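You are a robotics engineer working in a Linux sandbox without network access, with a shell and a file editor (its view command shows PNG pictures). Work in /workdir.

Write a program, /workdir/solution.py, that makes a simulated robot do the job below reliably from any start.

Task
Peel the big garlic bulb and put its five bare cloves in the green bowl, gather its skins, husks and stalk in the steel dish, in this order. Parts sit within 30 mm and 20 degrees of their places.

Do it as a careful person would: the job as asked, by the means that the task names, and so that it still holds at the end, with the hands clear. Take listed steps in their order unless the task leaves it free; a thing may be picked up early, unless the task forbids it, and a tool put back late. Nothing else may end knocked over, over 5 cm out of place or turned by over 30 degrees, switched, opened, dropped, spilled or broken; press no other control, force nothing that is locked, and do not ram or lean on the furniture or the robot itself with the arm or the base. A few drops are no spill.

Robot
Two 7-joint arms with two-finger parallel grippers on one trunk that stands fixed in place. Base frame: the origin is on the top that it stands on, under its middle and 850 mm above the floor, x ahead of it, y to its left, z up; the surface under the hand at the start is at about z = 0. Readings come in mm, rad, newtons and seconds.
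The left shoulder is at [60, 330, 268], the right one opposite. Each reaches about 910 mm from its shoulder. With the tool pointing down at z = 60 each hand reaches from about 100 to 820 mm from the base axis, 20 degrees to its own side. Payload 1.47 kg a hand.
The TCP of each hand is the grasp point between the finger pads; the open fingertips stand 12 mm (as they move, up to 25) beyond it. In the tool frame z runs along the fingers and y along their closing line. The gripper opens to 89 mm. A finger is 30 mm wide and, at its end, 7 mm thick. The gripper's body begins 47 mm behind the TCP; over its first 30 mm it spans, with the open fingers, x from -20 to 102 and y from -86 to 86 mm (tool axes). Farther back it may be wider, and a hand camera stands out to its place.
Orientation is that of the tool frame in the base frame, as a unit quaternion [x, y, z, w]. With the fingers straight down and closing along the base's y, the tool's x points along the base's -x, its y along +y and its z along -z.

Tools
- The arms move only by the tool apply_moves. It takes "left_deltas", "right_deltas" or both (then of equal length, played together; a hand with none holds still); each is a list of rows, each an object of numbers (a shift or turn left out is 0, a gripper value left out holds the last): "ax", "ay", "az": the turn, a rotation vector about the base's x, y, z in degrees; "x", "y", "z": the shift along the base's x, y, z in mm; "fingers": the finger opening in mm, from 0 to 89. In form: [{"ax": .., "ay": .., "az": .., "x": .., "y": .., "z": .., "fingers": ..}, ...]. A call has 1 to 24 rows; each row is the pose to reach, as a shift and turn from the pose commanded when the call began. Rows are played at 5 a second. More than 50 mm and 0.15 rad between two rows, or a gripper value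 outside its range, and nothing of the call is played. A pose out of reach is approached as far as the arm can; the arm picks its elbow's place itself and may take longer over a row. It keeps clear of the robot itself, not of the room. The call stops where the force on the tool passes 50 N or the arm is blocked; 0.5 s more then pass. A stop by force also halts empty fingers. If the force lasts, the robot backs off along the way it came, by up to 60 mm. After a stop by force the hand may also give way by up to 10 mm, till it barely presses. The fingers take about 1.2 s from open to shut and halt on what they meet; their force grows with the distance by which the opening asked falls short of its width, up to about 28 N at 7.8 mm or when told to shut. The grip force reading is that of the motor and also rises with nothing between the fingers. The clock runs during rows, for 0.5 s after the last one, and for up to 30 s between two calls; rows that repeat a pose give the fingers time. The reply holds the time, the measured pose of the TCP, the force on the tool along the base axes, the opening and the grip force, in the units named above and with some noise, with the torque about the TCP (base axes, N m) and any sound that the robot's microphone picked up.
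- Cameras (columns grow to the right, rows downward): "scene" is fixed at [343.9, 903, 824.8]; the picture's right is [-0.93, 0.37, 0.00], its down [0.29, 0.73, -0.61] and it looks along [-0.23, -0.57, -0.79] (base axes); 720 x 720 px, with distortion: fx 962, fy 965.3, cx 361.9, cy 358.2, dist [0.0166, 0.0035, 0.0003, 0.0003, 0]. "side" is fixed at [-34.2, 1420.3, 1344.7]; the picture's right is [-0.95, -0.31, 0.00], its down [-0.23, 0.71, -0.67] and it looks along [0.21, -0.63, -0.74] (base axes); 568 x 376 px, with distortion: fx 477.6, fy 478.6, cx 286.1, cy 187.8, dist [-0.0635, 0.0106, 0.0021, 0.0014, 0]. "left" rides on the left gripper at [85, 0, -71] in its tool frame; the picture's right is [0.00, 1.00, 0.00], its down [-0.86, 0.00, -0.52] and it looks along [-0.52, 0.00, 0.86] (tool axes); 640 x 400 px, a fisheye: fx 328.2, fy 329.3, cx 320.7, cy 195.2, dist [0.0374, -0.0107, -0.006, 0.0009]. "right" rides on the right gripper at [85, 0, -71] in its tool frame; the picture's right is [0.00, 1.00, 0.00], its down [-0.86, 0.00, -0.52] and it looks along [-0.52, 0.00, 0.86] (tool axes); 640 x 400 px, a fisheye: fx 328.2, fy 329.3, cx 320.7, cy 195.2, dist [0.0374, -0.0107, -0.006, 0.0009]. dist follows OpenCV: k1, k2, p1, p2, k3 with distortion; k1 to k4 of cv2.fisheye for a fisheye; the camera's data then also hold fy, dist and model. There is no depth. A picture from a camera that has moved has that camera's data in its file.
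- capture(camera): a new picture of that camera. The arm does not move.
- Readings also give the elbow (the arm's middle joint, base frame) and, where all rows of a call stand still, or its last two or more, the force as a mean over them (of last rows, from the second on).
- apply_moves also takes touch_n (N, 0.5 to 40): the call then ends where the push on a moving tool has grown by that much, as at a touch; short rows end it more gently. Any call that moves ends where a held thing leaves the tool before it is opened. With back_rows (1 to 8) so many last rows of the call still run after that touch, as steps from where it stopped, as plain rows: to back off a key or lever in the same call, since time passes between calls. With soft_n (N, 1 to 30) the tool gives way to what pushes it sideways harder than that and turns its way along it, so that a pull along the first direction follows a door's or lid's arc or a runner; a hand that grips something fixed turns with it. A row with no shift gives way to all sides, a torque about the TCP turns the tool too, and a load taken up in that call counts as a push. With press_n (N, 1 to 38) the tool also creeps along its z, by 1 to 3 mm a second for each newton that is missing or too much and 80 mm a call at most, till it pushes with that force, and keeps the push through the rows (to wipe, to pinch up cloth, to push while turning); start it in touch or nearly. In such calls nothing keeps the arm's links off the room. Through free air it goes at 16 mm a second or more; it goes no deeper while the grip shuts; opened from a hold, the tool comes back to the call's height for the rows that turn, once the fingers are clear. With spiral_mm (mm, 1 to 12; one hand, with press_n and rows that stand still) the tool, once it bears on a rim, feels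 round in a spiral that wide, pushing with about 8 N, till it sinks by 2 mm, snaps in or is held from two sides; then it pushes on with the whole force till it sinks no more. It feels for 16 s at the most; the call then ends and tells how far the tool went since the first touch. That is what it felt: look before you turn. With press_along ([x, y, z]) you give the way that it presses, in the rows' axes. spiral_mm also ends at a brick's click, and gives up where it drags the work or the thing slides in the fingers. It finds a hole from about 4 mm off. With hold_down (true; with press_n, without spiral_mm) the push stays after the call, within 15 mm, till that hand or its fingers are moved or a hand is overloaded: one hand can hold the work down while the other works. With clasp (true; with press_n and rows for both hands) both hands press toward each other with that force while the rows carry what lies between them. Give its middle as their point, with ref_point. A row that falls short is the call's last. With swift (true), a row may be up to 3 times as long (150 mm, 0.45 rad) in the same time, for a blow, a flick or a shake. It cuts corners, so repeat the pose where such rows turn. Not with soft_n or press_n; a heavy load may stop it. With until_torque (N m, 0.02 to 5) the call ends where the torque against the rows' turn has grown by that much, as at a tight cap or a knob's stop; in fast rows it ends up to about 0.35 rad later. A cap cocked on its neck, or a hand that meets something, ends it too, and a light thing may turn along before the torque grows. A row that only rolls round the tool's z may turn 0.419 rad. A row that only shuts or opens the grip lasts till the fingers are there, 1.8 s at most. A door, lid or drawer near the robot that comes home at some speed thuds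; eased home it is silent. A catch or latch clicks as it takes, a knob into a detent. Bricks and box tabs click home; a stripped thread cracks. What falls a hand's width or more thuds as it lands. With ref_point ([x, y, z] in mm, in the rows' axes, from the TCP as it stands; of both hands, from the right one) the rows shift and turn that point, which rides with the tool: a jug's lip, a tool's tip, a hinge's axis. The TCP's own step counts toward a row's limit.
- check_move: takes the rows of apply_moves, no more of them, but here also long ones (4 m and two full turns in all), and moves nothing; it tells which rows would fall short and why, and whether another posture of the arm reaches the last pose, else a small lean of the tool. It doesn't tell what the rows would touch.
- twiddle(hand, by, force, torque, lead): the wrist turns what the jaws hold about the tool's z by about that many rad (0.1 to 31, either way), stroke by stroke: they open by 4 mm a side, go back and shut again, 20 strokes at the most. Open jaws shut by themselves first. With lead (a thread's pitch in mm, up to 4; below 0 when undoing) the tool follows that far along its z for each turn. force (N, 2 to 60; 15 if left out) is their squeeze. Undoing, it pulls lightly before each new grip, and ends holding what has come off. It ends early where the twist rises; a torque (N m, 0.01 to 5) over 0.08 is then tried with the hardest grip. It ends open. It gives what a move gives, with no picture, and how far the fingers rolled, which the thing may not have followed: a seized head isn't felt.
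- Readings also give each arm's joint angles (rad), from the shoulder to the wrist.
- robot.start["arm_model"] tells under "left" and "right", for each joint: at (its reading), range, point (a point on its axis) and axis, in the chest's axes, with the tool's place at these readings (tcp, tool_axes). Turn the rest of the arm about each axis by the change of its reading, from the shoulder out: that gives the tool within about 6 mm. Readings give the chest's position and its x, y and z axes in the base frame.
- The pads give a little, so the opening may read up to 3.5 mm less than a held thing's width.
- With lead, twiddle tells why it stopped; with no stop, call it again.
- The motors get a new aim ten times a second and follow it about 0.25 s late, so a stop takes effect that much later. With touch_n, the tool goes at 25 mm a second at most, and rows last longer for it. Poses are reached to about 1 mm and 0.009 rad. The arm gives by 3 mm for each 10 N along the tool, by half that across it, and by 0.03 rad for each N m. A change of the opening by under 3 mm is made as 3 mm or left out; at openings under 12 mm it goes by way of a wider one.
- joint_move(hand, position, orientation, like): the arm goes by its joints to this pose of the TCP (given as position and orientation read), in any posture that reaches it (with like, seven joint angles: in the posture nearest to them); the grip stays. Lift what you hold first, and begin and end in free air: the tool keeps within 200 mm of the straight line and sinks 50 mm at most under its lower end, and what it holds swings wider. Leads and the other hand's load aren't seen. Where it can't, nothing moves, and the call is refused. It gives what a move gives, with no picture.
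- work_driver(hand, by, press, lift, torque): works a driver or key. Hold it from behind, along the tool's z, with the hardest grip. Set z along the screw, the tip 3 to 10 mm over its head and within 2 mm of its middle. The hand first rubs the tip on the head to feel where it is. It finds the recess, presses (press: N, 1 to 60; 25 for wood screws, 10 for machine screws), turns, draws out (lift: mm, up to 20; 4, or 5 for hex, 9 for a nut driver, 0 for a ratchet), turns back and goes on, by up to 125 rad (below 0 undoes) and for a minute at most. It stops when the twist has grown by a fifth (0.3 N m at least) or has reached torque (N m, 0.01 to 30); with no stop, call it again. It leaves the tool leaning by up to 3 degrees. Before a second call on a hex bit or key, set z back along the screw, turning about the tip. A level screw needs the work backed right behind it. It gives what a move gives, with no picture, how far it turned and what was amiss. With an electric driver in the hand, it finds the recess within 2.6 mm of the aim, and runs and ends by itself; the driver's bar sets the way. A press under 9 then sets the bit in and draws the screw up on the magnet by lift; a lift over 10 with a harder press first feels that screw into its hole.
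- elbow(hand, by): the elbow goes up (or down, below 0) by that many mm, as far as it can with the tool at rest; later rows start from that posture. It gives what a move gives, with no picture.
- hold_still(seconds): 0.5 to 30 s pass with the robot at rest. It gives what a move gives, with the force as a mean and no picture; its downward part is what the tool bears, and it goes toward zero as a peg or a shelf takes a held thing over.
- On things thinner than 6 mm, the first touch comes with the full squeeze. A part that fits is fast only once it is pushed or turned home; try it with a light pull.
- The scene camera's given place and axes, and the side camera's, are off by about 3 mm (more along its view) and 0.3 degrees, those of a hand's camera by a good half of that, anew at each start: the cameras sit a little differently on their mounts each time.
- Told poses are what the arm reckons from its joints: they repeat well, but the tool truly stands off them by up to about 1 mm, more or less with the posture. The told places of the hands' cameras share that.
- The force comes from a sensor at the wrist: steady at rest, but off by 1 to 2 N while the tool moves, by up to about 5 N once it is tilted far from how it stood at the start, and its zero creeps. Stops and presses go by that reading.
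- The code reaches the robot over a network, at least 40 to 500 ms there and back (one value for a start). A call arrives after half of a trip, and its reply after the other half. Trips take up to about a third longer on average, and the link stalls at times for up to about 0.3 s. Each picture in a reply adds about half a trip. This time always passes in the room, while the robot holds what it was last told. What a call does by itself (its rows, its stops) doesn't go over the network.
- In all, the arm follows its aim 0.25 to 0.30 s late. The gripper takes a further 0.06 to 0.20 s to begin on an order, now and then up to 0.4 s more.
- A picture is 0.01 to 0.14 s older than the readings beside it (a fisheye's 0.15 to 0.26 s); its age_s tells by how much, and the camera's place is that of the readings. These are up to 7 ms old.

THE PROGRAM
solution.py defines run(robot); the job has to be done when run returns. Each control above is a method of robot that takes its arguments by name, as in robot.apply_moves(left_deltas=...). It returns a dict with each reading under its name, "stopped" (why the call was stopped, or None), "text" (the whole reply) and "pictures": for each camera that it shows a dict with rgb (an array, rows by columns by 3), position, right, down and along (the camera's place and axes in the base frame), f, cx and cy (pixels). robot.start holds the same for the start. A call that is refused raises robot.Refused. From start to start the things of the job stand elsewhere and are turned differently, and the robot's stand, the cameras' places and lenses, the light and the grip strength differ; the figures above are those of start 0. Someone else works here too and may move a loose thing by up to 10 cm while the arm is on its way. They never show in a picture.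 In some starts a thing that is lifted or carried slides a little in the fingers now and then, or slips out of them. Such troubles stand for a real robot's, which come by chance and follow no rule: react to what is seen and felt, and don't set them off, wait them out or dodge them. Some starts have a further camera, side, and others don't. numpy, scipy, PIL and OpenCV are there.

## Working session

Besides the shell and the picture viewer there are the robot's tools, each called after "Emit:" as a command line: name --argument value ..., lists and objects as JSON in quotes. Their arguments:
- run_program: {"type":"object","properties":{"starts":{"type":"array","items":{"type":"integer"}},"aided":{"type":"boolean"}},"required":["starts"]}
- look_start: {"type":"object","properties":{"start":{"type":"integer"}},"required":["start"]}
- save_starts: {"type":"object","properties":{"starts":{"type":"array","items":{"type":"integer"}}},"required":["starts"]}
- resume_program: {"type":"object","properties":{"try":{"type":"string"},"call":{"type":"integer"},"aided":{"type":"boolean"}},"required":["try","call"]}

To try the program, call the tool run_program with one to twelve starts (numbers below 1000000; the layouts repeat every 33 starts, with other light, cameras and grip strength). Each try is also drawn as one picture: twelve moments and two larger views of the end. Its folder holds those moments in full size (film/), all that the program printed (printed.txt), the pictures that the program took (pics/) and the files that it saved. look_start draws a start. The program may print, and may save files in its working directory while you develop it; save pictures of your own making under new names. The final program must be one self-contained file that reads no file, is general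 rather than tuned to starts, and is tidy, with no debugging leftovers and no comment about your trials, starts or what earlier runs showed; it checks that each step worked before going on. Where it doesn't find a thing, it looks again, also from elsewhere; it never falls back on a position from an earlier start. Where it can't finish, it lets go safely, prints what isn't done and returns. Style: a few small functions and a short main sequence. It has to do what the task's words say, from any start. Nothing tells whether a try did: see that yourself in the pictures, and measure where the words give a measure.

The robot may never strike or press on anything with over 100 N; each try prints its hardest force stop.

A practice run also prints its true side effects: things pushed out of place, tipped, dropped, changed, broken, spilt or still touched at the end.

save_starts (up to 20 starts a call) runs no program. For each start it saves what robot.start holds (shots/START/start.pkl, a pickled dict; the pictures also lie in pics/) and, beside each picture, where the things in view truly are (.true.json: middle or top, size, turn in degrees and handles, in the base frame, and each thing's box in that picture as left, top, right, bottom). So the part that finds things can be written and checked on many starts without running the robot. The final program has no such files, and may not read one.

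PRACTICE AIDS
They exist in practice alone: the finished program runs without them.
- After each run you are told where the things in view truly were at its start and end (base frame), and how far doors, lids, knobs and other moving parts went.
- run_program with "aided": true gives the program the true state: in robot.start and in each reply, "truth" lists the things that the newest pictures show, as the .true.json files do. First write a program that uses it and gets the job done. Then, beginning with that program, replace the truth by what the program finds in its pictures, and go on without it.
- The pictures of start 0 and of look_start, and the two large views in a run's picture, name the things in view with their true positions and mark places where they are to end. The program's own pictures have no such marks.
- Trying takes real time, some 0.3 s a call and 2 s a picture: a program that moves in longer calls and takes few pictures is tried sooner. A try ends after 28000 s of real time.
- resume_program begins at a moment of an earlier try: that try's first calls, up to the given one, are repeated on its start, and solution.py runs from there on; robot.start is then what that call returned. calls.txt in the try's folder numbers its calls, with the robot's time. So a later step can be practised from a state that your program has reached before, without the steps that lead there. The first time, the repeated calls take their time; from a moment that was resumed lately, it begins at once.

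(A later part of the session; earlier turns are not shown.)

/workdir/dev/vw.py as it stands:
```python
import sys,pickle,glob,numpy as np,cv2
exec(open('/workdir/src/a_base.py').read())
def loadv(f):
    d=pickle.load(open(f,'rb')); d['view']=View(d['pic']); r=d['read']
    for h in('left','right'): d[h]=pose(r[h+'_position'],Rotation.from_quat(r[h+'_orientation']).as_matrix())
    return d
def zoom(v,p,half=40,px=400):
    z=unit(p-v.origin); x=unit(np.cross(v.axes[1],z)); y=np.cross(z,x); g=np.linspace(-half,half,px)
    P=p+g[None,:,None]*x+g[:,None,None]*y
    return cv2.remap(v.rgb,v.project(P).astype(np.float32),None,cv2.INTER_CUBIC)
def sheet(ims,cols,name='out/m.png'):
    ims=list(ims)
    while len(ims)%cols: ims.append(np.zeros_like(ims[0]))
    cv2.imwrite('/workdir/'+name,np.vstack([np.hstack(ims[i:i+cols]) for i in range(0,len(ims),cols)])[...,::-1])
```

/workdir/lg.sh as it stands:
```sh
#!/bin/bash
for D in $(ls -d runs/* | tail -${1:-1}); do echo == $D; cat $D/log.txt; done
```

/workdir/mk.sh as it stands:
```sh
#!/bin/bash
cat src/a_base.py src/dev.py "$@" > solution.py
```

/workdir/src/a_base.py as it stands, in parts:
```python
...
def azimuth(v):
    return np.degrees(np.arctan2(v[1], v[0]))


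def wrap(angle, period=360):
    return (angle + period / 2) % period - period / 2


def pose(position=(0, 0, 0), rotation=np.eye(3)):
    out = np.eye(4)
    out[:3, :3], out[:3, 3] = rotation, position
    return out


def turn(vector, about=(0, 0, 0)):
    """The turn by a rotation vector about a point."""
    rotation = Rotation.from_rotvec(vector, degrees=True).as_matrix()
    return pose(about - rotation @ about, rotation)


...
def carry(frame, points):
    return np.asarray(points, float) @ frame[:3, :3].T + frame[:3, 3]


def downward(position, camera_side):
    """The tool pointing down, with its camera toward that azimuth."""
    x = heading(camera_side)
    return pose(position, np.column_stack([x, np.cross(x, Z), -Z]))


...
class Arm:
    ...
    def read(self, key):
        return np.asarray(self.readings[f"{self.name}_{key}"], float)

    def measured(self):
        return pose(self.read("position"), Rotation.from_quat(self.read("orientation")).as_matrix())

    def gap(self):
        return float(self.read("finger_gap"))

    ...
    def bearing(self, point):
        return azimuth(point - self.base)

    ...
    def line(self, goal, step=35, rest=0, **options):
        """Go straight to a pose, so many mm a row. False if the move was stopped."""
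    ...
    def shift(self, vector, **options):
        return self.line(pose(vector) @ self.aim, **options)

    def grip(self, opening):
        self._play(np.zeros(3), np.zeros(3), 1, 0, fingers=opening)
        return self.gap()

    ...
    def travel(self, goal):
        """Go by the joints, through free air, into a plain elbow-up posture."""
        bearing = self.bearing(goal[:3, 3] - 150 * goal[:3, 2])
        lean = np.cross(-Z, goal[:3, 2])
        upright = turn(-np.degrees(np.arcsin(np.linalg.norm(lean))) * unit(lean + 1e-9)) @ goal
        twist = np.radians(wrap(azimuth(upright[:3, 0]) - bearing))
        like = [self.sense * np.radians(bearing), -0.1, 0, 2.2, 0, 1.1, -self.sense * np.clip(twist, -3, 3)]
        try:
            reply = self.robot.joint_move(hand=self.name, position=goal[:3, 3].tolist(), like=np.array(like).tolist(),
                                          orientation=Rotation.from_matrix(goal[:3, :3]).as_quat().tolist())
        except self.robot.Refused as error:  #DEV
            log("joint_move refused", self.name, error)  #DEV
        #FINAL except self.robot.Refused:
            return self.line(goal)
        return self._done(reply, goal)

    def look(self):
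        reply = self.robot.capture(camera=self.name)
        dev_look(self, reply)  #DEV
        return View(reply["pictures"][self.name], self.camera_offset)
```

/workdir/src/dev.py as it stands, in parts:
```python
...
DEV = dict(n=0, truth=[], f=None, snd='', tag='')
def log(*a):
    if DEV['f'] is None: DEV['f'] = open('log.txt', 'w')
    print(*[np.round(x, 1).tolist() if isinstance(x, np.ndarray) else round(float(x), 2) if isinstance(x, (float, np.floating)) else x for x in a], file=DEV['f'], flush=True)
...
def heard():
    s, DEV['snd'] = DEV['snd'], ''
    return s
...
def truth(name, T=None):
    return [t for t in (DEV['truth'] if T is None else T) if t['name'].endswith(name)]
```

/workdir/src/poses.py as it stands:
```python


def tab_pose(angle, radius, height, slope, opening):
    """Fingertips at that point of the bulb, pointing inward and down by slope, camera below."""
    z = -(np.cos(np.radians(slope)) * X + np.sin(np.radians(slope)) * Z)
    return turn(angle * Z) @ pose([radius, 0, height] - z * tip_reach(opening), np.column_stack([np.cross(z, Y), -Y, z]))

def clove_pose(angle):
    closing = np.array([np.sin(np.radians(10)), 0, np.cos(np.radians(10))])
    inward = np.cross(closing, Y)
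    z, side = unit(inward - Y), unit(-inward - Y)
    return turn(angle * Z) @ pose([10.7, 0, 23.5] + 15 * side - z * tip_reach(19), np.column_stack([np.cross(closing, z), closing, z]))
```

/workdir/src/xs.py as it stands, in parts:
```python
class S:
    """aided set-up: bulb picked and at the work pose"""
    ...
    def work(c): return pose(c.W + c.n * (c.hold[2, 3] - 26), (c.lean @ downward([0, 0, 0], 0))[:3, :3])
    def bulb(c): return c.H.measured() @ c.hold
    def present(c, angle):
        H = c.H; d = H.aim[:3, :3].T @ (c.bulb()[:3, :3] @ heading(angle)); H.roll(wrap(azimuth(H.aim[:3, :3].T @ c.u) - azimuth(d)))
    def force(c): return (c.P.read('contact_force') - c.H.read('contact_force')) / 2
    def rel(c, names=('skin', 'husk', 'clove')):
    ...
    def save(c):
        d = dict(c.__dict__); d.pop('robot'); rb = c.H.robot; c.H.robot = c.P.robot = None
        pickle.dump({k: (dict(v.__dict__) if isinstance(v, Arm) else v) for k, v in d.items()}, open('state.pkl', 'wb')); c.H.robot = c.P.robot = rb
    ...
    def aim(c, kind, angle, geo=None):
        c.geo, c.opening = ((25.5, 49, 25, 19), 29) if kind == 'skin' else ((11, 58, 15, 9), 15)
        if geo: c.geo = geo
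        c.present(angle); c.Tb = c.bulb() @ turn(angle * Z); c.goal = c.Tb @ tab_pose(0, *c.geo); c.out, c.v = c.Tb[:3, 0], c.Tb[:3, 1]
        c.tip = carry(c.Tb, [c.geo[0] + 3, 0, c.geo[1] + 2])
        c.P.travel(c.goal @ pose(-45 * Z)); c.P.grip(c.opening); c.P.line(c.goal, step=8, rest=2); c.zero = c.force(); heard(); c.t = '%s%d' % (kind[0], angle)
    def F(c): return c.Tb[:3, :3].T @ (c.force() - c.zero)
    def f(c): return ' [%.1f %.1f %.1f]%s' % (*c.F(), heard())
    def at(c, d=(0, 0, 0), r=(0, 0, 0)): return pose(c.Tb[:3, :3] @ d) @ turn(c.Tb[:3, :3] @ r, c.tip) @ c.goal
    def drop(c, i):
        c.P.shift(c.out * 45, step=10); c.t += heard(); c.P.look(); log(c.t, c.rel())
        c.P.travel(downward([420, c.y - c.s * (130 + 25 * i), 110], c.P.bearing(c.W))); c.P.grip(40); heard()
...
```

```bash
cd /workdir; cat >> src/xs.py <<'E'
    def refit(c):
        """bulb pose from the truth, dithered by rolls"""
        pts = []
        for a in (60, 150, 240, 330):
            c.present(a); c.H.look(); pts.append(carry(np.linalg.inv(c.bulb()), truth('stalk')[0]['centre']) if truth('stalk') else [0, 0, 52])
        e = np.mean(pts, 0) - Z * 52; c.hold = c.hold @ pose(e); log('refit', e, np.std(pts, 0))
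    def seat(c):
        for dn in (-3, -6, -8.5, -11):
            c.P.line(c.at((0, 0, dn)), rest=1); s = DEV['snd']; c.t += ' D' + c.f()
            if 'snap' in s and c.F()[2] > 5: break
        c.P.line(c.at((0, 0, -1.5)), rest=1); c.t += ' b' + heard()
E
cat > src/x5.py <<'E'
def run(robot):
    c = S(robot); H, P = c.H, c.P; c.refit()
    for i, (kind, angle) in enumerate([('skin', 0), ('skin', 180)] + [('husk', 18 + 72 * k) for k in (2, 1, 0, 4, 3)]):
        c.aim(kind, angle, (11.3, 59, 0, 9) if kind == 'husk' else None); free = False
        for k in range(12):
            dv = (0, 1.2, -1.2, 1.8, -1.8)[k % 5]; here = c.at((0, dv, 0))
            if k: P.line(here, rest=1)
            c.zero = c.force(); g = P.grip(0); s = DEV['snd']; c.t += ' | g%.1f' % g + c.f()
            if g < 3: break
            if k % 4 == 0 or 'pop' in s:
                P.shift(c.out * 1.7, rest=2); s += DEV['snd']; c.t += ' O' + c.f()
                if c.F()[0] > -0.8:
                    P.shift(c.out * 2, rest=2); s += DEV['snd']; c.t += ' O' + c.f()
                    if c.F()[0] > -0.8: free = True; break
                P.line(here); s += DEV['snd']; c.t += ' B' + heard()
                if s.count('pop') > s.count('snap') or k % 8 == 4: c.seat()
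            P.grip(c.opening); c.t += ' o' + heard()
        if not free: log(c.t, 'FAILED'); P.grip(c.opening); P.line(c.goal @ pose(-45 * Z), step=10); continue
        c.drop(i)
    H.look(); log('END', c.rel())
E
./mk.sh src/poses.py src/xs.py src/x5.py
```

```text
(no output)
```

Emit:
run_program --starts '[9,24,1,0]' --aided true

```text
start 9: the program ran to its end; ended at 176 s after 94 calls; force stops 0; side effects: big garlic is still touched; picture: runs/073_start9/film.png
truly, at the start (base frame, mm): bowl middle [217.0, -211.0, 34.0], turned -115.0 degrees; steel dish middle [254.0, 211.0, 30.0], turned 60.0 degrees; purple garlic husk middle [239.0, -25.0, 38.0], turned -78.0 degrees; purple garlic husk middle [245.0, -8.0, 38.0], turned -78.0 degrees; purple garlic husk middle [233.0, 6.0, 38.0], turned -78.0 degrees; purple garlic husk middle [212.0, -2.0, 38.0], turned -78.0 degrees; purple garlic husk middle [217.0, -27.0, 38.0], turned -78.0 degrees; big garlic skin middle [232.0, -27.0, 32.0], turned -78.0 degrees; big garlic skin middle [226.0, 4.0, 32.0], turned -78.0 degrees; big garlic stalk middle [229.0, -11.0, 52.0], turned -78.0 degrees; little garlic board middle [229.0, -11.0, 4.0], turned -78.0 degrees
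truly, at the end (base frame, mm): bowl middle [217.0, -211.0, 34.0], turned -115.0 degrees; big garlic clove middle [360.0, 12.0, 105.0], turned 31.0 degrees; big garlic clove middle [342.0, 11.0, 106.0], turned 31.0 degrees; big garlic clove middle [335.0, -3.0, 114.0], turned 31.0 degrees; big garlic clove middle [349.0, -16.0, 121.0], turned 31.0 degrees; big garlic clove middle [369.0, -4.0, 114.0], turned 31.0 degrees; steel dish middle [254.0, 211.0, 30.0], turned 60.0 degrees; purple garlic husk middle [485.0, -261.0, 5.0], turned 176.0 degrees; purple garlic husk middle [422.0, -196.0, 10.0], turned -47.0 degrees; purple garlic husk middle [423.0, -164.0, 12.0], turned -52.0 degrees; purple garlic husk middle [465.0, -232.0, 3.0], turned 106.0 degrees; purple garlic husk middle [419.0, -265.0, 10.0], turned -165.0 degrees; big garlic skin middle [449.0, -93.0, 14.0], turned 50.0 degrees; big garlic skin middle [439.0, -142.0, 20.0], turned -124.0 degrees; big garlic stalk middle [351.0, 13.0, 134.0], turned 31.0 degrees; little garlic board middle [229.0, -11.0, 4.0], turned -78.0 degrees

start 24: the program ran to its end; ended at 190 s after 114 calls; force stops 0; side effects: big garlic is still touched; picture: runs/073_start24/film.png
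truly, at the start (base frame, mm): bowl middle [296.0, 290.0, 34.0], turned -18.0 degrees; steel dish middle [228.0, -170.0, 30.0], turned 156.0 degrees; purple garlic husk middle [224.0, 121.0, 38.0], turned 88.0 degrees; purple garlic husk middle [213.0, 106.0, 38.0], turned 88.0 degrees; purple garlic husk middle [222.0, 89.0, 38.0], turned 88.0 degrees; purple garlic husk middle [244.0, 91.0, 38.0], turned 88.0 degrees; purple garlic husk middle [245.0, 117.0, 38.0], turned 88.0 degrees; big garlic skin middle [230.0, 121.0, 32.0], turned 88.0 degrees; big garlic skin middle [229.0, 89.0, 32.0], turned 88.0 degrees; big garlic stalk middle [230.0, 105.0, 52.0], turned 88.0 degrees; little garlic board middle [230.0, 105.0, 4.0], turned 88.0 degrees
truly, at the end (base frame, mm): bowl middle [296.0, 290.0, 34.0], turned -18.0 degrees; big garlic clove middle [340.0, -11.0, 105.0], turned -151.0 degrees; big garlic clove middle [357.0, -10.0, 106.0], turned -151.0 degrees; big garlic clove middle [365.0, 3.0, 113.0], turned -151.0 degrees; big garlic clove middle [351.0, 16.0, 121.0], turned -151.0 degrees; big garlic clove middle [332.0, 5.0, 115.0], turned -151.0 degrees; steel dish middle [228.0, -170.0, 30.0], turned 156.0 degrees; purple garlic husk middle [439.0, 236.0, 8.0], turned -11.0 degrees; purple garlic husk middle [422.0, 199.0, 10.0], turned -131.0 degrees; purple garlic husk middle [416.0, 172.0, 8.0], turned 51.0 degrees; purple garlic husk middle [423.0, 273.0, 13.0], turned 45.0 degrees; purple garlic husk middle [445.0, 244.0, 12.0], turned 25.0 degrees; big garlic skin middle [449.0, 96.0, 14.0], turned -50.0 degrees; big garlic skin middle [438.0, 145.0, 20.0], turned 122.0 degrees; big garlic stalk middle [349.0, -12.0, 134.0], turned -151.0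 degrees; little garlic board middle [230.0, 105.0, 4.0], turned 88.0 degrees

start 1: the program ran to its end; ended at 237 s after 125 calls; force stops 0; side effects: big garlic is still touched; picture: runs/073_start1/film.png
truly, at the start (base frame, mm): bowl middle [272.0, -340.0, 34.0], turned -83.0 degrees; steel dish middle [206.0, 88.0, 30.0], turned -23.0 degrees; purple garlic husk middle [206.0, -183.0, 38.0], turned -101.0 degrees; purple garlic husk middle [218.0, -169.0, 38.0], turned -101.0 degrees; purple garlic husk middle [212.0, -152.0, 38.0], turned -101.0 degrees; purple garlic husk middle [190.0, -151.0, 38.0], turned -101.0 degrees; purple garlic husk middle [185.0, -176.0, 38.0], turned -101.0 degrees; big garlic skin middle [199.0, -182.0, 32.0], turned -101.0 degrees; big garlic skin middle [205.0, -151.0, 32.0], turned -101.0 degrees; big garlic stalk middle [202.0, -166.0, 52.0], turned -101.0 degrees; little garlic board middle [202.0, -166.0, 4.0], turned -101.0 degrees
truly, at the end (base frame, mm): bowl middle [272.0, -340.0, 34.0], turned -83.0 degrees; big garlic clove middle [365.0, -64.0, 103.0], turned 31.0 degrees; big garlic clove middle [348.0, -65.0, 104.0], turned 31.0 degrees; big garlic clove middle [341.0, -78.0, 111.0], turned 31.0 degrees; big garlic clove middle [355.0, -91.0, 119.0], turned 31.0 degrees; big garlic clove middle [375.0, -79.0, 112.0], turned 31.0 degrees; steel dish middle [206.0, 88.0, 30.0], turned -23.0 degrees; purple garlic husk middle [440.0, -324.0, 11.0], turned -45.0 degrees; purple garlic husk middle [431.0, -289.0, 9.0], turned -49.0 degrees; purple garlic husk middle [426.0, -245.0, 12.0], turned -47.0 degrees; purple garlic husk middle [427.0, -355.0, 13.0], turned 132.0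 degrees; purple garlic husk middle [408.0, -328.0, 9.0], turned 134.0 degrees; big garlic skin middle [456.0, -180.0, 14.0], turned 41.0 degrees; big garlic skin middle [441.0, -222.0, 20.0], turned -124.0 degrees; big garlic stalk middle [357.0, -63.0, 132.0], turned 31.0 degrees; little garlic board middle [202.0, -166.0, 4.0], turned -101.0 degrees

start 0: the program ran to its end; ended at 187 s after 132 calls; force stops 0; side effects: big garlic is still touched; picture: runs/073_start0/film.png
truly, at the start (base frame, mm): bowl middle [256.0, 72.0, 34.0], turned -173.0 degrees; big garlic clove middle [167.0, 275.0, 26.0], turned -82.0 degrees; big garlic clove middle [171.0, 252.0, 26.0], turned -82.0 degrees; steel dish middle [185.0, 521.0, 30.0], turned -138.0 degrees; purple garlic husk middle [192.0, 251.0, 38.0], turned -82.0 degrees; purple garlic husk middle [199.0, 268.0, 38.0], turned -82.0 degrees; purple garlic husk middle [187.0, 282.0, 38.0], turned -82.0 degrees; purple garlic husk middle [166.0, 276.0, 38.0], turned -82.0 degrees; purple garlic husk middle [170.0, 251.0, 38.0], turned -82.0 degrees; big garlic skin middle [185.0, 250.0, 32.0], turned -82.0 degrees; big garlic skin middle [180.0, 281.0, 32.0], turned -82.0 degrees; big garlic stalk middle [183.0, 266.0, 52.0], turned -82.0 degrees; little garlic board middle [183.0, 266.0, 4.0], turned -82.0 degrees
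truly, at the end (base frame, mm): bowl middle [256.0, 72.0, 34.0], turned -173.0 degrees; big garlic clove middle [358.0, -54.0, 103.0], turned 48.0 degrees; big garlic clove middle [344.0, -63.0, 103.0], turned 57.0 degrees; big garlic clove middle [457.0, -205.0, 9.0], turned 13.0 degrees; big garlic clove middle [362.0, -86.0, 113.0], turned 57.0 degrees; big garlic clove middle [374.0, -66.0, 109.0], turned 44.0 degrees; steel dish middle [185.0, 521.0, 30.0], turned -138.0 degrees; purple garlic husk middle [281.0, -104.0, 11.0], turned 93.0 degrees; purple garlic husk middle [476.0, -265.0, 6.0], turned -74.0 degrees; purple garlic husk middle [461.0, -195.0, 5.0], turned 13.0 degrees; purple garlic husk middle [248.0, -76.0, 10.0], turned 104.0 degrees; purple garlic husk middle [374.0, -62.0, 121.0], turned 44.0 degrees; big garlic skin middle [287.0, -100.0, 14.0], turned -176.0 degrees; big garlic skin middle [337.0, -48.0, 14.0], turned -51.0 degrees; big garlic stalk middle [354.0, -61.0, 131.0], turned 57.0 degrees; little garlic board middle [183.0, 266.0, 4.0], turned -82.0 degrees
```

```bash
cd /workdir; ./lg.sh 4 | cut -c1-520
```

```text
== runs/073_start0
holder left -80
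refit [0.0, -0.6, -0.0] [0.2, 0.2, 0.1]
s0 | g18.6 [0.1 -0.1 0.0]<pop> O [-0.9 -0.4 1.1]<pop> B D [-0.4 -1.5 3.8]<snap, snap> D [-0.8 -2.2 6.0] D [-1.0 -2.7 7.7] D [-2.2 -3.5 10.3] b<pop> o<pop, pop, pop> | g18.2 [0.1 -1.5 -0.2] o | g18.2 [-0.1 0.2 0.0] o | g18.2 [0.2 -1.6 0.1]<pop> O [-1.5 -2.0 0.4]<snap> B o | g18.2 [0.1 0.0 0.1] O [-1.3 -0.4 0.3] B<pop> D [0.6 -1.7 3.2]<snap> D [1.5 -2.0 4.7] D [1.1 -2.4 6.1] D [1.1 -3.0 6.8] b o | g0.0 [1.0 -0.2 0.8]<pop> FAILED
s180 | g0.0 [-0.1 0.0 -0.0] FAILED
h162 | g8.4 [-0.1 2.1 -0.2]<pop> O [-0.3 1.1 -0.2] O [-0.7 0.5 0.0]  s:331 h:108,13,284,H,H c:120,8,H,H
h90 | g8.7 [-0.1 0.6 0.1] O [-1.2 1.2 0.2] B o | g8.7 [-0.1 -0.1 0.1] o | g8.7 [-0.3 1.5 0.1] o | g8.7 [-0.1 -0.3 0.2] o | g8.7 [-0.1 2.0 0.2] O [-1.3 2.4 0.7] B D [0.4 0.2 4.0] D [0.3 -0.3 7.4] D [-0.5 -0.6 9.7] D [-0.6 -0.5 11.4]<snap> b o | g8.7 [-0.1 0.4 0.2] o | g8.7 [-0.0 -0.1 -0.0]<pop> O [-0.3 -0.1 0.2] O [-0.8 -0.1 0.4]<pop, pop, pop, thud, thud>  s: h:301,H,H c:317,65,H,H
h18 | g2.3 [1.1 -1.3 0.5]<pop> FAILED
h306 | g0.0 [-0.8 -0.2 -0.1] FAILED
h234 | g0.0 [-0.0 0.1 0.0] FAILED
END  s: h:H c:303,69,H,H
== runs/073_start1
joint_move refused left it found no way there; nothing moved
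holder left -80
refit [0.4, 1.0, -0.2] [0.3, 0.4, 0.2]
s0 | g18.9 [-0.1 0.1 0.1]<pop> O [-0.0 0.2 -0.0] O [-0.2 0.1 0.1]  s:180,H h:157,22,227,311,89 c:
s180 | g18.9 [0.1 0.8 -0.0] O [-0.1 -0.1 -0.0]<pop> O [-0.0 0.0 0.0]  s:H h:156,229,23,309,89 c:
h162 | g8.7 [0.9 0.5 -0.7] O [-0.9 0.5 -0.1] B o | g8.7 [0.0 0.0 -0.1]<pop> O [-0.1 0.1 -0.0] O [-0.0 0.1 0.1]  s: h:228,23,308,91,H c:157,230,88
h90 | g8.7 [-0.2 0.3 0.6]<pop> O [-2.2 0.3 1.7] B D [0.1 -0.2 4.0] D [-0.7 -0.4 7.1] D [-1.3 -0.8 10.5] D [-1.5 -1.2 11.8]<snap> b o | g8.7 [-0.0 0.1 -0.1]<pop> O [-0.0 -0.0 -0.1] O [0.0 0.1 -0.0]  s: h:21,230,308,H c:156,23,88
h18 | g8.7 [0.0 -0.1 0.0] O [-2.8 0.3 1.5] B o | g8.7 [0.0 -0.0 0.0]<pop> O [0.0 -0.0 0.0] O [-0.2 0.1 0.1]  s: h:229,311,H c:21,312,87
h306 | g8.7 [-0.1 0.2 0.2] O [-2.1 0.2 0.9] B o | g8.7 [0.0 -0.1 0.0]<pop> O [-0.1 -0.0 -0.1] O [-0.1 0.0 0.0]  s: h:228,H c:22,227,311,87
h234 | g8.7 [-0.2 0.4 0.1] O [-2.5 0.5 0.4] B o | g8.7 [-0.0 0.1 -0.0]<pop> O [-0.0 0.1 0.1] O [-0.1 0.0 -0.0]  s: h:H c:152,228,312
END  s: h: c:152,228,23,312,89
== runs/073_start24
holder right 0
refit [0.3, 0.2, -0.4] [0.8, 0.4, 0.3]
s0 | g18.7 [-0.1 -0.3 0.1] O [-0.1 0.1 -0.1]<pop> O [-0.2 0.1 0.0]  s:178,H h:154,23,231,312,86 c:
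s180 | g18.7 [0.0 0.1 0.0]<pop> O [-0.0 0.0 0.1] O [-0.0 0.0 0.0]  s:H h:155,22,227,307,91 c:
h162 | g8.9 [-0.2 -0.0 -0.0] O [-2.1 -0.4 1.2] B o | g8.9 [0.0 -0.3 0.2]<pop> O [0.1 0.0 -0.1] O [-0.0 0.0 0.0]  s: h:22,225,308,90,H c:153,226,88
h90 | g8.9 [0.1 -0.0 -0.1]<pop> O [-0.0 -0.0 0.0] O [0.0 0.0 -0.0]  s: h:226,24,311,H c:153,226,24,89
h18 | g8.9 [0.0 0.4 0.2] O [-1.9 -0.1 1.3] B o | g8.9 [0.1 -0.1 0.1]<pop> O [0.1 0.0 -0.1] O [0.1 0.2 0.1]  s: h:227,312,H c:150,21,310,85
h306 | g8.9 [-0.0 0.0 -0.0] O [-2.4 -0.7 0.8] B o | g8.9 [0.4 -0.1 0.1]<pop> O [0.2 -0.1 -0.0] O [0.3 -0.1 -0.1]  s: h:229,H c:19,231,310,85
h234 | g8.9 [-0.1 -0.1 0.2] O [-2.3 -1.0 0.3] B o | g8.9 [0.0 -0.0 0.0]<pop> O [-0.2 0.2 -0.1] O [-0.1 0.1 0.1]  s: h:H c:154,18,230,307
END  s: h: c:154,18,230,306,85
== runs/073_start9
holder left 0
refit [0.6, 0.4, 0.3] [0.6, 0.6, 0.2]
s0 | g18.5 [-0.1 0.7 0.2]<pop> O [-0.3 0.5 0.2] O [-0.2 -0.1 -0.0]  s:179,H h:155,225,24,310,89 c:
s180 | g18.9 [-0.2 0.6 0.2] O [-0.2 0.1 0.1]<pop> O [-0.3 -0.2 -0.0]  s:H h:154,22,227,308,88 c:
h162 | g8.8 [0.4 0.7 0.0]<pop> O [0.3 0.1 -0.1] O [0.1 0.1 -0.2]  s: h:227,23,311,88,H c:153,228,91
h90 | g8.8 [0.1 -0.2 0.1]<pop> O [0.1 -0.2 0.1] O [0.2 -0.2 0.2]  s: h:21,227,310,H c:155,21,227,89
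h18 | g8.8 [-0.0 0.4 0.2]<pop> O [-0.0 -0.0 0.2] O [-0.0 -0.0 0.1]  s: h:227,309,H c:155,22,308,87
h306 | g8.8 [0.0 -0.2 -0.1]<pop> O [-0.2 -0.5 -0.4] O [-0.0 -0.2 -0.2]  s: h:225,H c:227,24,309,88
h234 | g8.8 [0.0 0.0 -0.1]<pop> O [0.2 -0.0 0.2] O [0.2 -0.0 -0.0]  s: h:H c:154,228,23,310,88
END  s: h: c:156,20,228,310,88
```

```bash
cd /workdir; python3 - <<'E'
exec(open('/workdir/dev/vw.py').read())
fs=sorted(glob.glob('/workdir/runs/067_start9/v/*.pkl')); ims=[]
for i in (2,3,4,5,6,7,17,18):
    d=loadv(fs[i]); p=np.array(([t for t in d['truth'] if 'stalk' in t['name']] or [dict(centre=[350,13,134])])[0]['centre'],float); ims.append(zoom(d['view'],p-Z*8,55,330))
sheet(ims,4)
E
```

```text
(no output)
```

View /workdir/out/m.png

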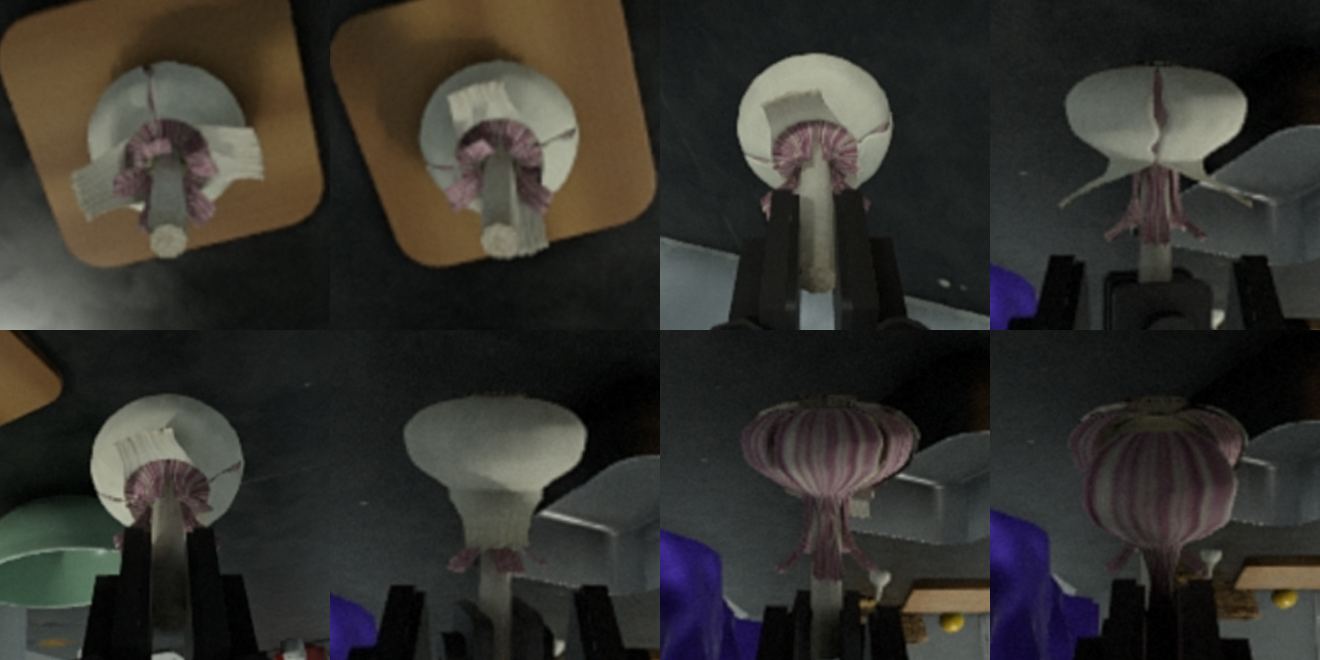

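```bash
cd /workdir; sed -i 's/log("joint_move refused", self.name, error)/log("joint_move refused", self.name, goal[:3, 3], goal[:3, 2], self.aim[:3, 3], error)/' src/a_base.py
cat > src/j2.py <<'E'
def run(robot):
    c = S(robot); H, P, n, s, y, G, B, D = c.H, c.P, c.n, c.s, c.y, c.G, c.B, c.D
    left = {('skin', 0), ('skin', 180)} | {(k, 18 + 72 * i) for k in ('husk', 'clove') for i in range(5)}
    def both(tag, *arms):
        DEV['tag'] = tag; DEV['extra'] = dict(hold=c.hold, left=sorted(left), holder=H.name)
        for a in arms or (H, P): a.look()
    def calibrate(goal, tag):
        for a, r in ((90, -60), (180, 60), (270, 0), (0, 0)):
            c.present(a + 20); P.line(goal @ pose(-45 * Z) @ turn(r * Z)); both(tag)
    c.refit()
    spots = [np.array([x, y_, 0.]) for x in (400, 330) for y_ in -s * np.arange(-250, 360, 70)[::-1]]
    spots = 3 * [p for p in spots if np.hypot(*(p - B)[:2]) > 140 and np.hypot(*(p - D)[:2]) > 170 and np.hypot(*(p - G)[:2]) > 110 and np.hypot(*(p - c.W)[:2]) > 70]
    for i, (kind, angle) in enumerate([('skin', 0), ('skin', 180)] + [('husk', 18 + 72 * k) for k in (2, 1, 0, 4, 3)]):
        geo, opening = ((25.5, 49, 25, 19), 29) if kind == 'skin' else ((11.3, 59, 0, 9), 15)
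        c.present(angle); goal = c.bulb() @ tab_pose(angle, *geo); P.travel(goal @ pose(-45 * Z)); P.grip(opening)
        if i in (0, 2): calibrate(goal, 'cal' + kind); c.present(angle)
        both(kind); c.aim(kind, angle, geo); free = False
        for k in range(12):
            dv = (0, 1.2, -1.2, 1.8, -1.8)[k % 5]; here = c.at((0, dv, 0))
            if k: P.line(here, rest=1)
            c.zero = c.force(); g = P.grip(0); z = DEV['snd']; c.t += ' | g%.1f' % g + c.f()
            if g < 3: break
            if k % 4 == 0 or 'pop' in z:
                P.shift(c.out * 1.7, rest=2); z += DEV['snd']; c.t += ' O' + c.f()
                if c.F()[0] > -0.8:
                    P.shift(c.out * 2, rest=2); z += DEV['snd']; c.t += ' O' + c.f()
                    if c.F()[0] > -0.8: free = True; break
                P.line(here); z += DEV['snd']; c.t += ' B' + heard()
                if z.count('pop') > z.count('snap') or k % 8 == 4:
                    for dn in (-2.5, -4.5) if kind == 'skin' else (-3, -6, -8.5, -11):
                        P.line(c.at((0, 0, dn)), rest=1); z = DEV['snd']; c.t += ' D' + c.f()
                        if 'snap' in z and (kind == 'skin' or c.F()[2] > 5): break
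                    P.line(c.at((0, 0, -1.5)), rest=1); c.t += ' b' + heard()
            P.grip(c.opening); c.t += ' o' + heard()
        if not free: log(c.t, 'FAILED'); return
        left.discard((kind, angle)); P.shift(c.out * 45, step=15); c.t += heard(); both('after'); log(c.t, c.rel())
        spot = spots.pop(0); held = np.linalg.inv(c.goal) @ c.Tb
        away = s * (spot[1] - y) > -260; keep = H.aim
        if away: H.travel(pose([-50, 420 * s - y, 110]) @ H.aim)
        lay = downward(spot, P.bearing(spot)) @ turn(geo[2] * Y)
        lay = pose(spot - carry(lay @ held, [0, 0, 35]) * (1, 1, 0)) @ lay
        P.travel(pose(Z * 130) @ lay); P.line(pose(Z * 62) @ lay); P.line(pose(Z * 26) @ lay, step=4, touch_n=1.5); z = P.aim[2, 3]
        P.grip(opening + 8); P.shift(Z * 110); both('laid', P)
        log('    laid', spot, 'z', z, heard(), [(t['centre'], t['tilt']) for t in truth(kind) if np.linalg.norm(t['centre'] - spot) < 50])
        if away: P.travel(downward([340, -s * 220, 200], 0)); H.travel(keep)
    P.travel(downward([260, 510 * P.side, 300], 0)); c.present(0)
    up = pose(c.W * (1, 1, 0) - 8 * Z) @ turn(wrap(H.bearing(c.W) - azimuth(np.linalg.inv(c.hold)[:3, 0])) * Z) @ np.linalg.inv(c.hold)
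    H.travel(pose(Z * 80) @ up); H.line(pose(Z * 6) @ up); H.line(pose(-Z * 5) @ up, step=2, touch_n=2); log('touch', H.measured()[2, 3] - up[2, 3])
    Tb = c.bulb(); H.grip(17); H.line(pose(-Z * 21) @ up, step=8, rest=1); H.grip(0); c.hold = np.linalg.inv(H.measured()) @ Tb; c.hold[1, 3] = 0
    H.shift(Z * 110, step=20); H.travel(c.work()); c.refit(); c.save()
    for i, angle in enumerate([18 + 72 * k for k in range(5)]):
        c.present(angle + 45); Tb = c.bulb() @ turn(angle * Z); goal = Tb @ clove_pose(0); out = Tb[:3, 0]
        if goal[0, 0] < 0: goal = goal @ turn(180 * Z)
        P.travel(goal @ pose(-45 * Z)); P.grip(30); both('clove')
        t = 'clove%d' % angle; P.line(goal, step=8, rest=2); zero = c.force(); t += ' g%.1f%s%s' % (P.grip(0), heard(), np.round(Tb[:3, :3].T @ (c.force() - zero), 1))
        for k in range(7):
            P.shift(out * 0.3 + n * 2.5); F = c.force() - zero; z = heard(); t += ' %.1f%s' % (F @ n, z)
            if z: break
        left.discard(('clove', angle)); P.shift(out * 40 + n * 2, step=10); t += ' g%.1f%s' % (P.gap(), heard()); both('after'); t += c.rel(('clove',))
        P.shift(Z * 30)
        P.travel(downward(B * (1, 1, 0) + Z * 190, P.bearing(B))); both('bowl', P); B = np.array(truth('bowl')[0]['centre'], float)
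        P.line(downward(B * (1, 1, 0) + Z * 62, P.bearing(B)), step=25); log(t, 'g', P.gap(), P.read('joint angles')); P.grip(32); P.shift(Z * 130)
    both('end', P); H.travel(pose([-50, 420 * s - y, 110]) @ H.aim)
    for y_ in (-200, 0, 200): P.travel(downward([380, y_ - 60 * s, 200], 0) @ turn(12 * Y)); both('end', P)
    log('end', c.readings['clock'])
E
./mk.sh src/poses.py src/xs.py src/j2.py
```

```text
(no output)
```

Emit:
run_program --starts '[9,24,1,14]' --aided true

```text
start 9: the program ran to its end; ended at 526 s after 357 calls; force stops 0; side effects: big garlic is still touched; picture: runs/074_start9/film.png
truly, at the start (base frame, mm): bowl middle [217.0, -211.0, 34.0], turned -115.0 degrees; steel dish middle [254.0, 211.0, 30.0], turned 60.0 degrees; purple garlic husk middle [239.0, -25.0, 38.0], turned -78.0 degrees; purple garlic husk middle [245.0, -8.0, 38.0], turned -78.0 degrees; purple garlic husk middle [233.0, 6.0, 38.0], turned -78.0 degrees; purple garlic husk middle [212.0, -2.0, 38.0], turned -78.0 degrees; purple garlic husk middle [217.0, -27.0, 38.0], turned -78.0 degrees; big garlic skin middle [232.0, -27.0, 32.0], turned -78.0 degrees; big garlic skin middle [226.0, 4.0, 32.0], turned -78.0 degrees; big garlic stalk middle [229.0, -11.0, 52.0], turned -78.0 degrees; little garlic board middle [229.0, -11.0, 4.0], turned -78.0 degrees
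truly, at the end (base frame, mm): bowl middle [217.0, -211.0, 34.0], turned -115.0 degrees; big garlic clove middle [245.0, -186.0, 18.0], turned 26.0 degrees; steel dish middle [254.0, 211.0, 30.0], turned 60.0 degrees; purple garlic husk middle [394.0, 107.0, 13.0], turned -39.0 degrees; purple garlic husk middle [397.0, -101.0, 10.0], turned -55.0 degrees; purple garlic husk middle [397.0, -172.0, 11.0], turned -78.0 degrees; purple garlic husk middle [329.0, -103.0, 13.0], turned 134.0 degrees; purple garlic husk middle [326.0, -309.0, 13.0], turned 89.0 degrees; big garlic skin middle [402.0, -309.0, 15.0], turned -176.0 degrees; big garlic skin middle [401.0, -238.0, 15.0], turned 14.0 degrees; big garlic stalk middle [300.0, 432.0, 245.0], turned -93.0 degrees; little garlic board middle [229.0, -11.0, 4.0], turned -78.0 degrees; garlic skin middle [264.0, 748.0, 16.0], turned -116.0 degrees; garlic bulb middle [261.0, 763.0, 27.0], turned -116.0 degrees; garlic skin middle [250.0, 754.0, 16.0], turned -116.0 degrees; garlic skin middle [272.0, 763.0, 16.0], turned -116.0 degrees

start 24: the program ran to its end; ended at 509 s after 356 calls; force stops 0; side effects: big garlic is still touched; picture: runs/074_start24/film.png
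truly, at the start (base frame, mm): bowl middle [296.0, 290.0, 34.0], turned -18.0 degrees; steel dish middle [228.0, -170.0, 30.0], turned 156.0 degrees; purple garlic husk middle [224.0, 121.0, 38.0], turned 88.0 degrees; purple garlic husk middle [213.0, 106.0, 38.0], turned 88.0 degrees; purple garlic husk middle [222.0, 89.0, 38.0], turned 88.0 degrees; purple garlic husk middle [244.0, 91.0, 38.0], turned 88.0 degrees; purple garlic husk middle [245.0, 117.0, 38.0], turned 88.0 degrees; big garlic skin middle [230.0, 121.0, 32.0], turned 88.0 degrees; big garlic skin middle [229.0, 89.0, 32.0], turned 88.0 degrees; big garlic stalk middle [230.0, 105.0, 52.0], turned 88.0 degrees; little garlic board middle [230.0, 105.0, 4.0], turned 88.0 degrees
truly, at the end (base frame, mm): bowl middle [296.0, 290.0, 34.0], turned -18.0 degrees; big garlic clove middle [288.0, -415.0, 228.0], turned 102.0 degrees; big garlic clove middle [279.0, -429.0, 225.0], turned 89.0 degrees; big garlic clove middle [384.0, -49.0, 4.0], turned 4.0 degrees; big garlic clove middle [308.0, -418.0, 223.0], turned 125.0 degrees; steel dish middle [228.0, -170.0, 30.0], turned 156.0 degrees; purple garlic husk middle [400.0, -248.0, 11.0], turned -137.0 degrees; purple garlic husk middle [398.0, -179.0, 10.0], turned -149.0 degrees; purple garlic husk middle [397.0, -110.0, 11.0], turned -160.0 degrees; purple garlic husk middle [403.0, 96.0, 32.0], turned 71.0 degrees; purple garlic husk middle [406.0, 167.0, 32.0], turned 46.0 degrees; big garlic skin middle [404.0, 168.0, 15.0], turned 152.0 degrees; big garlic skin middle [403.0, 98.0, 15.0], turned -34.0 degrees; big garlic stalk middle [298.0, -436.0, 246.0], turned 86.0 degrees; little garlic board middle [230.0, 105.0, 4.0], turned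 88.0 degrees; garlic skin middle [113.0, -649.0, 16.0], turned 64.0 degrees

start 1: the program ran to its end; ended at 629 s after 370 calls; force stops 0; side effects: big garlic is still touched; picture: runs/074_start1/film.png
truly, at the start (base frame, mm): bowl middle [272.0, -340.0, 34.0], turned -83.0 degrees; steel dish middle [206.0, 88.0, 30.0], turned -23.0 degrees; purple garlic husk middle [206.0, -183.0, 38.0], turned -101.0 degrees; purple garlic husk middle [218.0, -169.0, 38.0], turned -101.0 degrees; purple garlic husk middle [212.0, -152.0, 38.0], turned -101.0 degrees; purple garlic husk middle [190.0, -151.0, 38.0], turned -101.0 degrees; purple garlic husk middle [185.0, -176.0, 38.0], turned -101.0 degrees; big garlic skin middle [199.0, -182.0, 32.0], turned -101.0 degrees; big garlic skin middle [205.0, -151.0, 32.0], turned -101.0 degrees; big garlic stalk middle [202.0, -166.0, 52.0], turned -101.0 degrees; little garlic board middle [202.0, -166.0, 4.0], turned -101.0 degrees
truly, at the end (base frame, mm): bowl middle [272.0, -340.0, 34.0], turned -83.0 degrees; big garlic clove middle [385.0, -5.0, 10.0], turned 145.0 degrees; big garlic clove middle [286.0, -340.0, 13.0], turned 166.0 degrees; big garlic clove middle [307.0, -65.0, 5.0], turned 35.0 degrees; big garlic clove middle [320.0, -94.0, 4.0], turned -129.0 degrees; big garlic clove middle [296.0, -161.0, 9.0], turned -129.0 degrees; steel dish middle [206.0, 88.0, 30.0], turned -23.0 degrees; purple garlic husk middle [398.0, 109.0, 11.0], turned -24.0 degrees; purple garlic husk middle [399.0, 40.0, 10.0], turned -42.0 degrees; purple garlic husk middle [420.0, -14.0, 8.0], turned -30.0 degrees; purple garlic husk middle [401.0, 249.0, 13.0], turned 153.0 degrees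; purple garlic husk middle [399.0, 180.0, 13.0], turned 139.0 degrees; big garlic skin middle [402.0, -238.0, 15.0], turned -165.0 degrees; big garlic skin middle [403.0, -168.0, 15.0], turned 26.0 degrees; big garlic stalk middle [302.0, 427.0, 253.0], turned -80.0 degrees; garlic bulb middle [251.0, 655.0, 27.0], turned -80.0 degrees

start 14: the program ran to its end; ended at 549 s after 386 calls; force stops 0; side effects: big garlic is still touched; picture: runs/074_start14/film.png
truly, at the start (base frame, mm): bowl middle [166.0, 16.0, 34.0], turned -131.0 degrees; big garlic clove middle [152.0, 236.0, 26.0], turned -90.0 degrees; big garlic clove middle [152.0, 212.0, 26.0], turned -90.0 degrees; steel dish middle [247.0, 441.0, 30.0], turned -159.0 degrees; purple garlic husk middle [173.0, 208.0, 38.0], turned -90.0 degrees; purple garlic husk middle [182.0, 224.0, 38.0], turned -90.0 degrees; purple garlic husk middle [173.0, 240.0, 38.0], turned -90.0 degrees; purple garlic husk middle [151.0, 237.0, 38.0], turned -90.0 degrees; purple garlic husk middle [151.0, 211.0, 38.0], turned -90.0 degrees; big garlic skin middle [166.0, 208.0, 32.0], turned -90.0 degrees; big garlic skin middle [166.0, 240.0, 32.0], turned -90.0 degrees; big garlic stalk middle [166.0, 224.0, 52.0], turned -90.0 degrees; little garlic board middle [166.0, 224.0, 4.0], turned -90.0 degrees
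truly, at the end (base frame, mm): bowl middle [166.0, 16.0, 34.0], turned -131.0 degrees; big garlic clove middle [374.0, -112.0, 7.0], turned -64.0 degrees; big garlic clove middle [335.0, 86.0, 6.0], turned -9.0 degrees; big garlic clove middle [280.0, 449.0, 225.0], turned -91.0 degrees; big garlic clove middle [359.0, 47.0, 9.0], turned 102.0 degrees; steel dish middle [247.0, 441.0, 30.0], turned -159.0 degrees; purple garlic husk middle [398.0, 109.0, 11.0], turned -23.0 degrees; purple garlic husk middle [401.0, -105.0, 10.0], turned -49.0 degrees; purple garlic husk middle [400.0, -172.0, 11.0], turned -79.0 degrees; purple garlic husk middle [383.0, 260.0, 3.0], turned 23.0 degrees; purple garlic husk middle [397.0, 181.0, 13.0], turned 149.0 degrees; big garlic skin middle [405.0, -310.0, 15.0], turned -177.0 degrees; big garlic skin middle [404.0, -240.0, 15.0], turned 15.0 degrees; big garlic stalk middle [300.0, 436.0, 247.0], turned -91.0 degrees; little garlic board middle [166.0, 224.0, 4.0], turned -90.0 degrees
```

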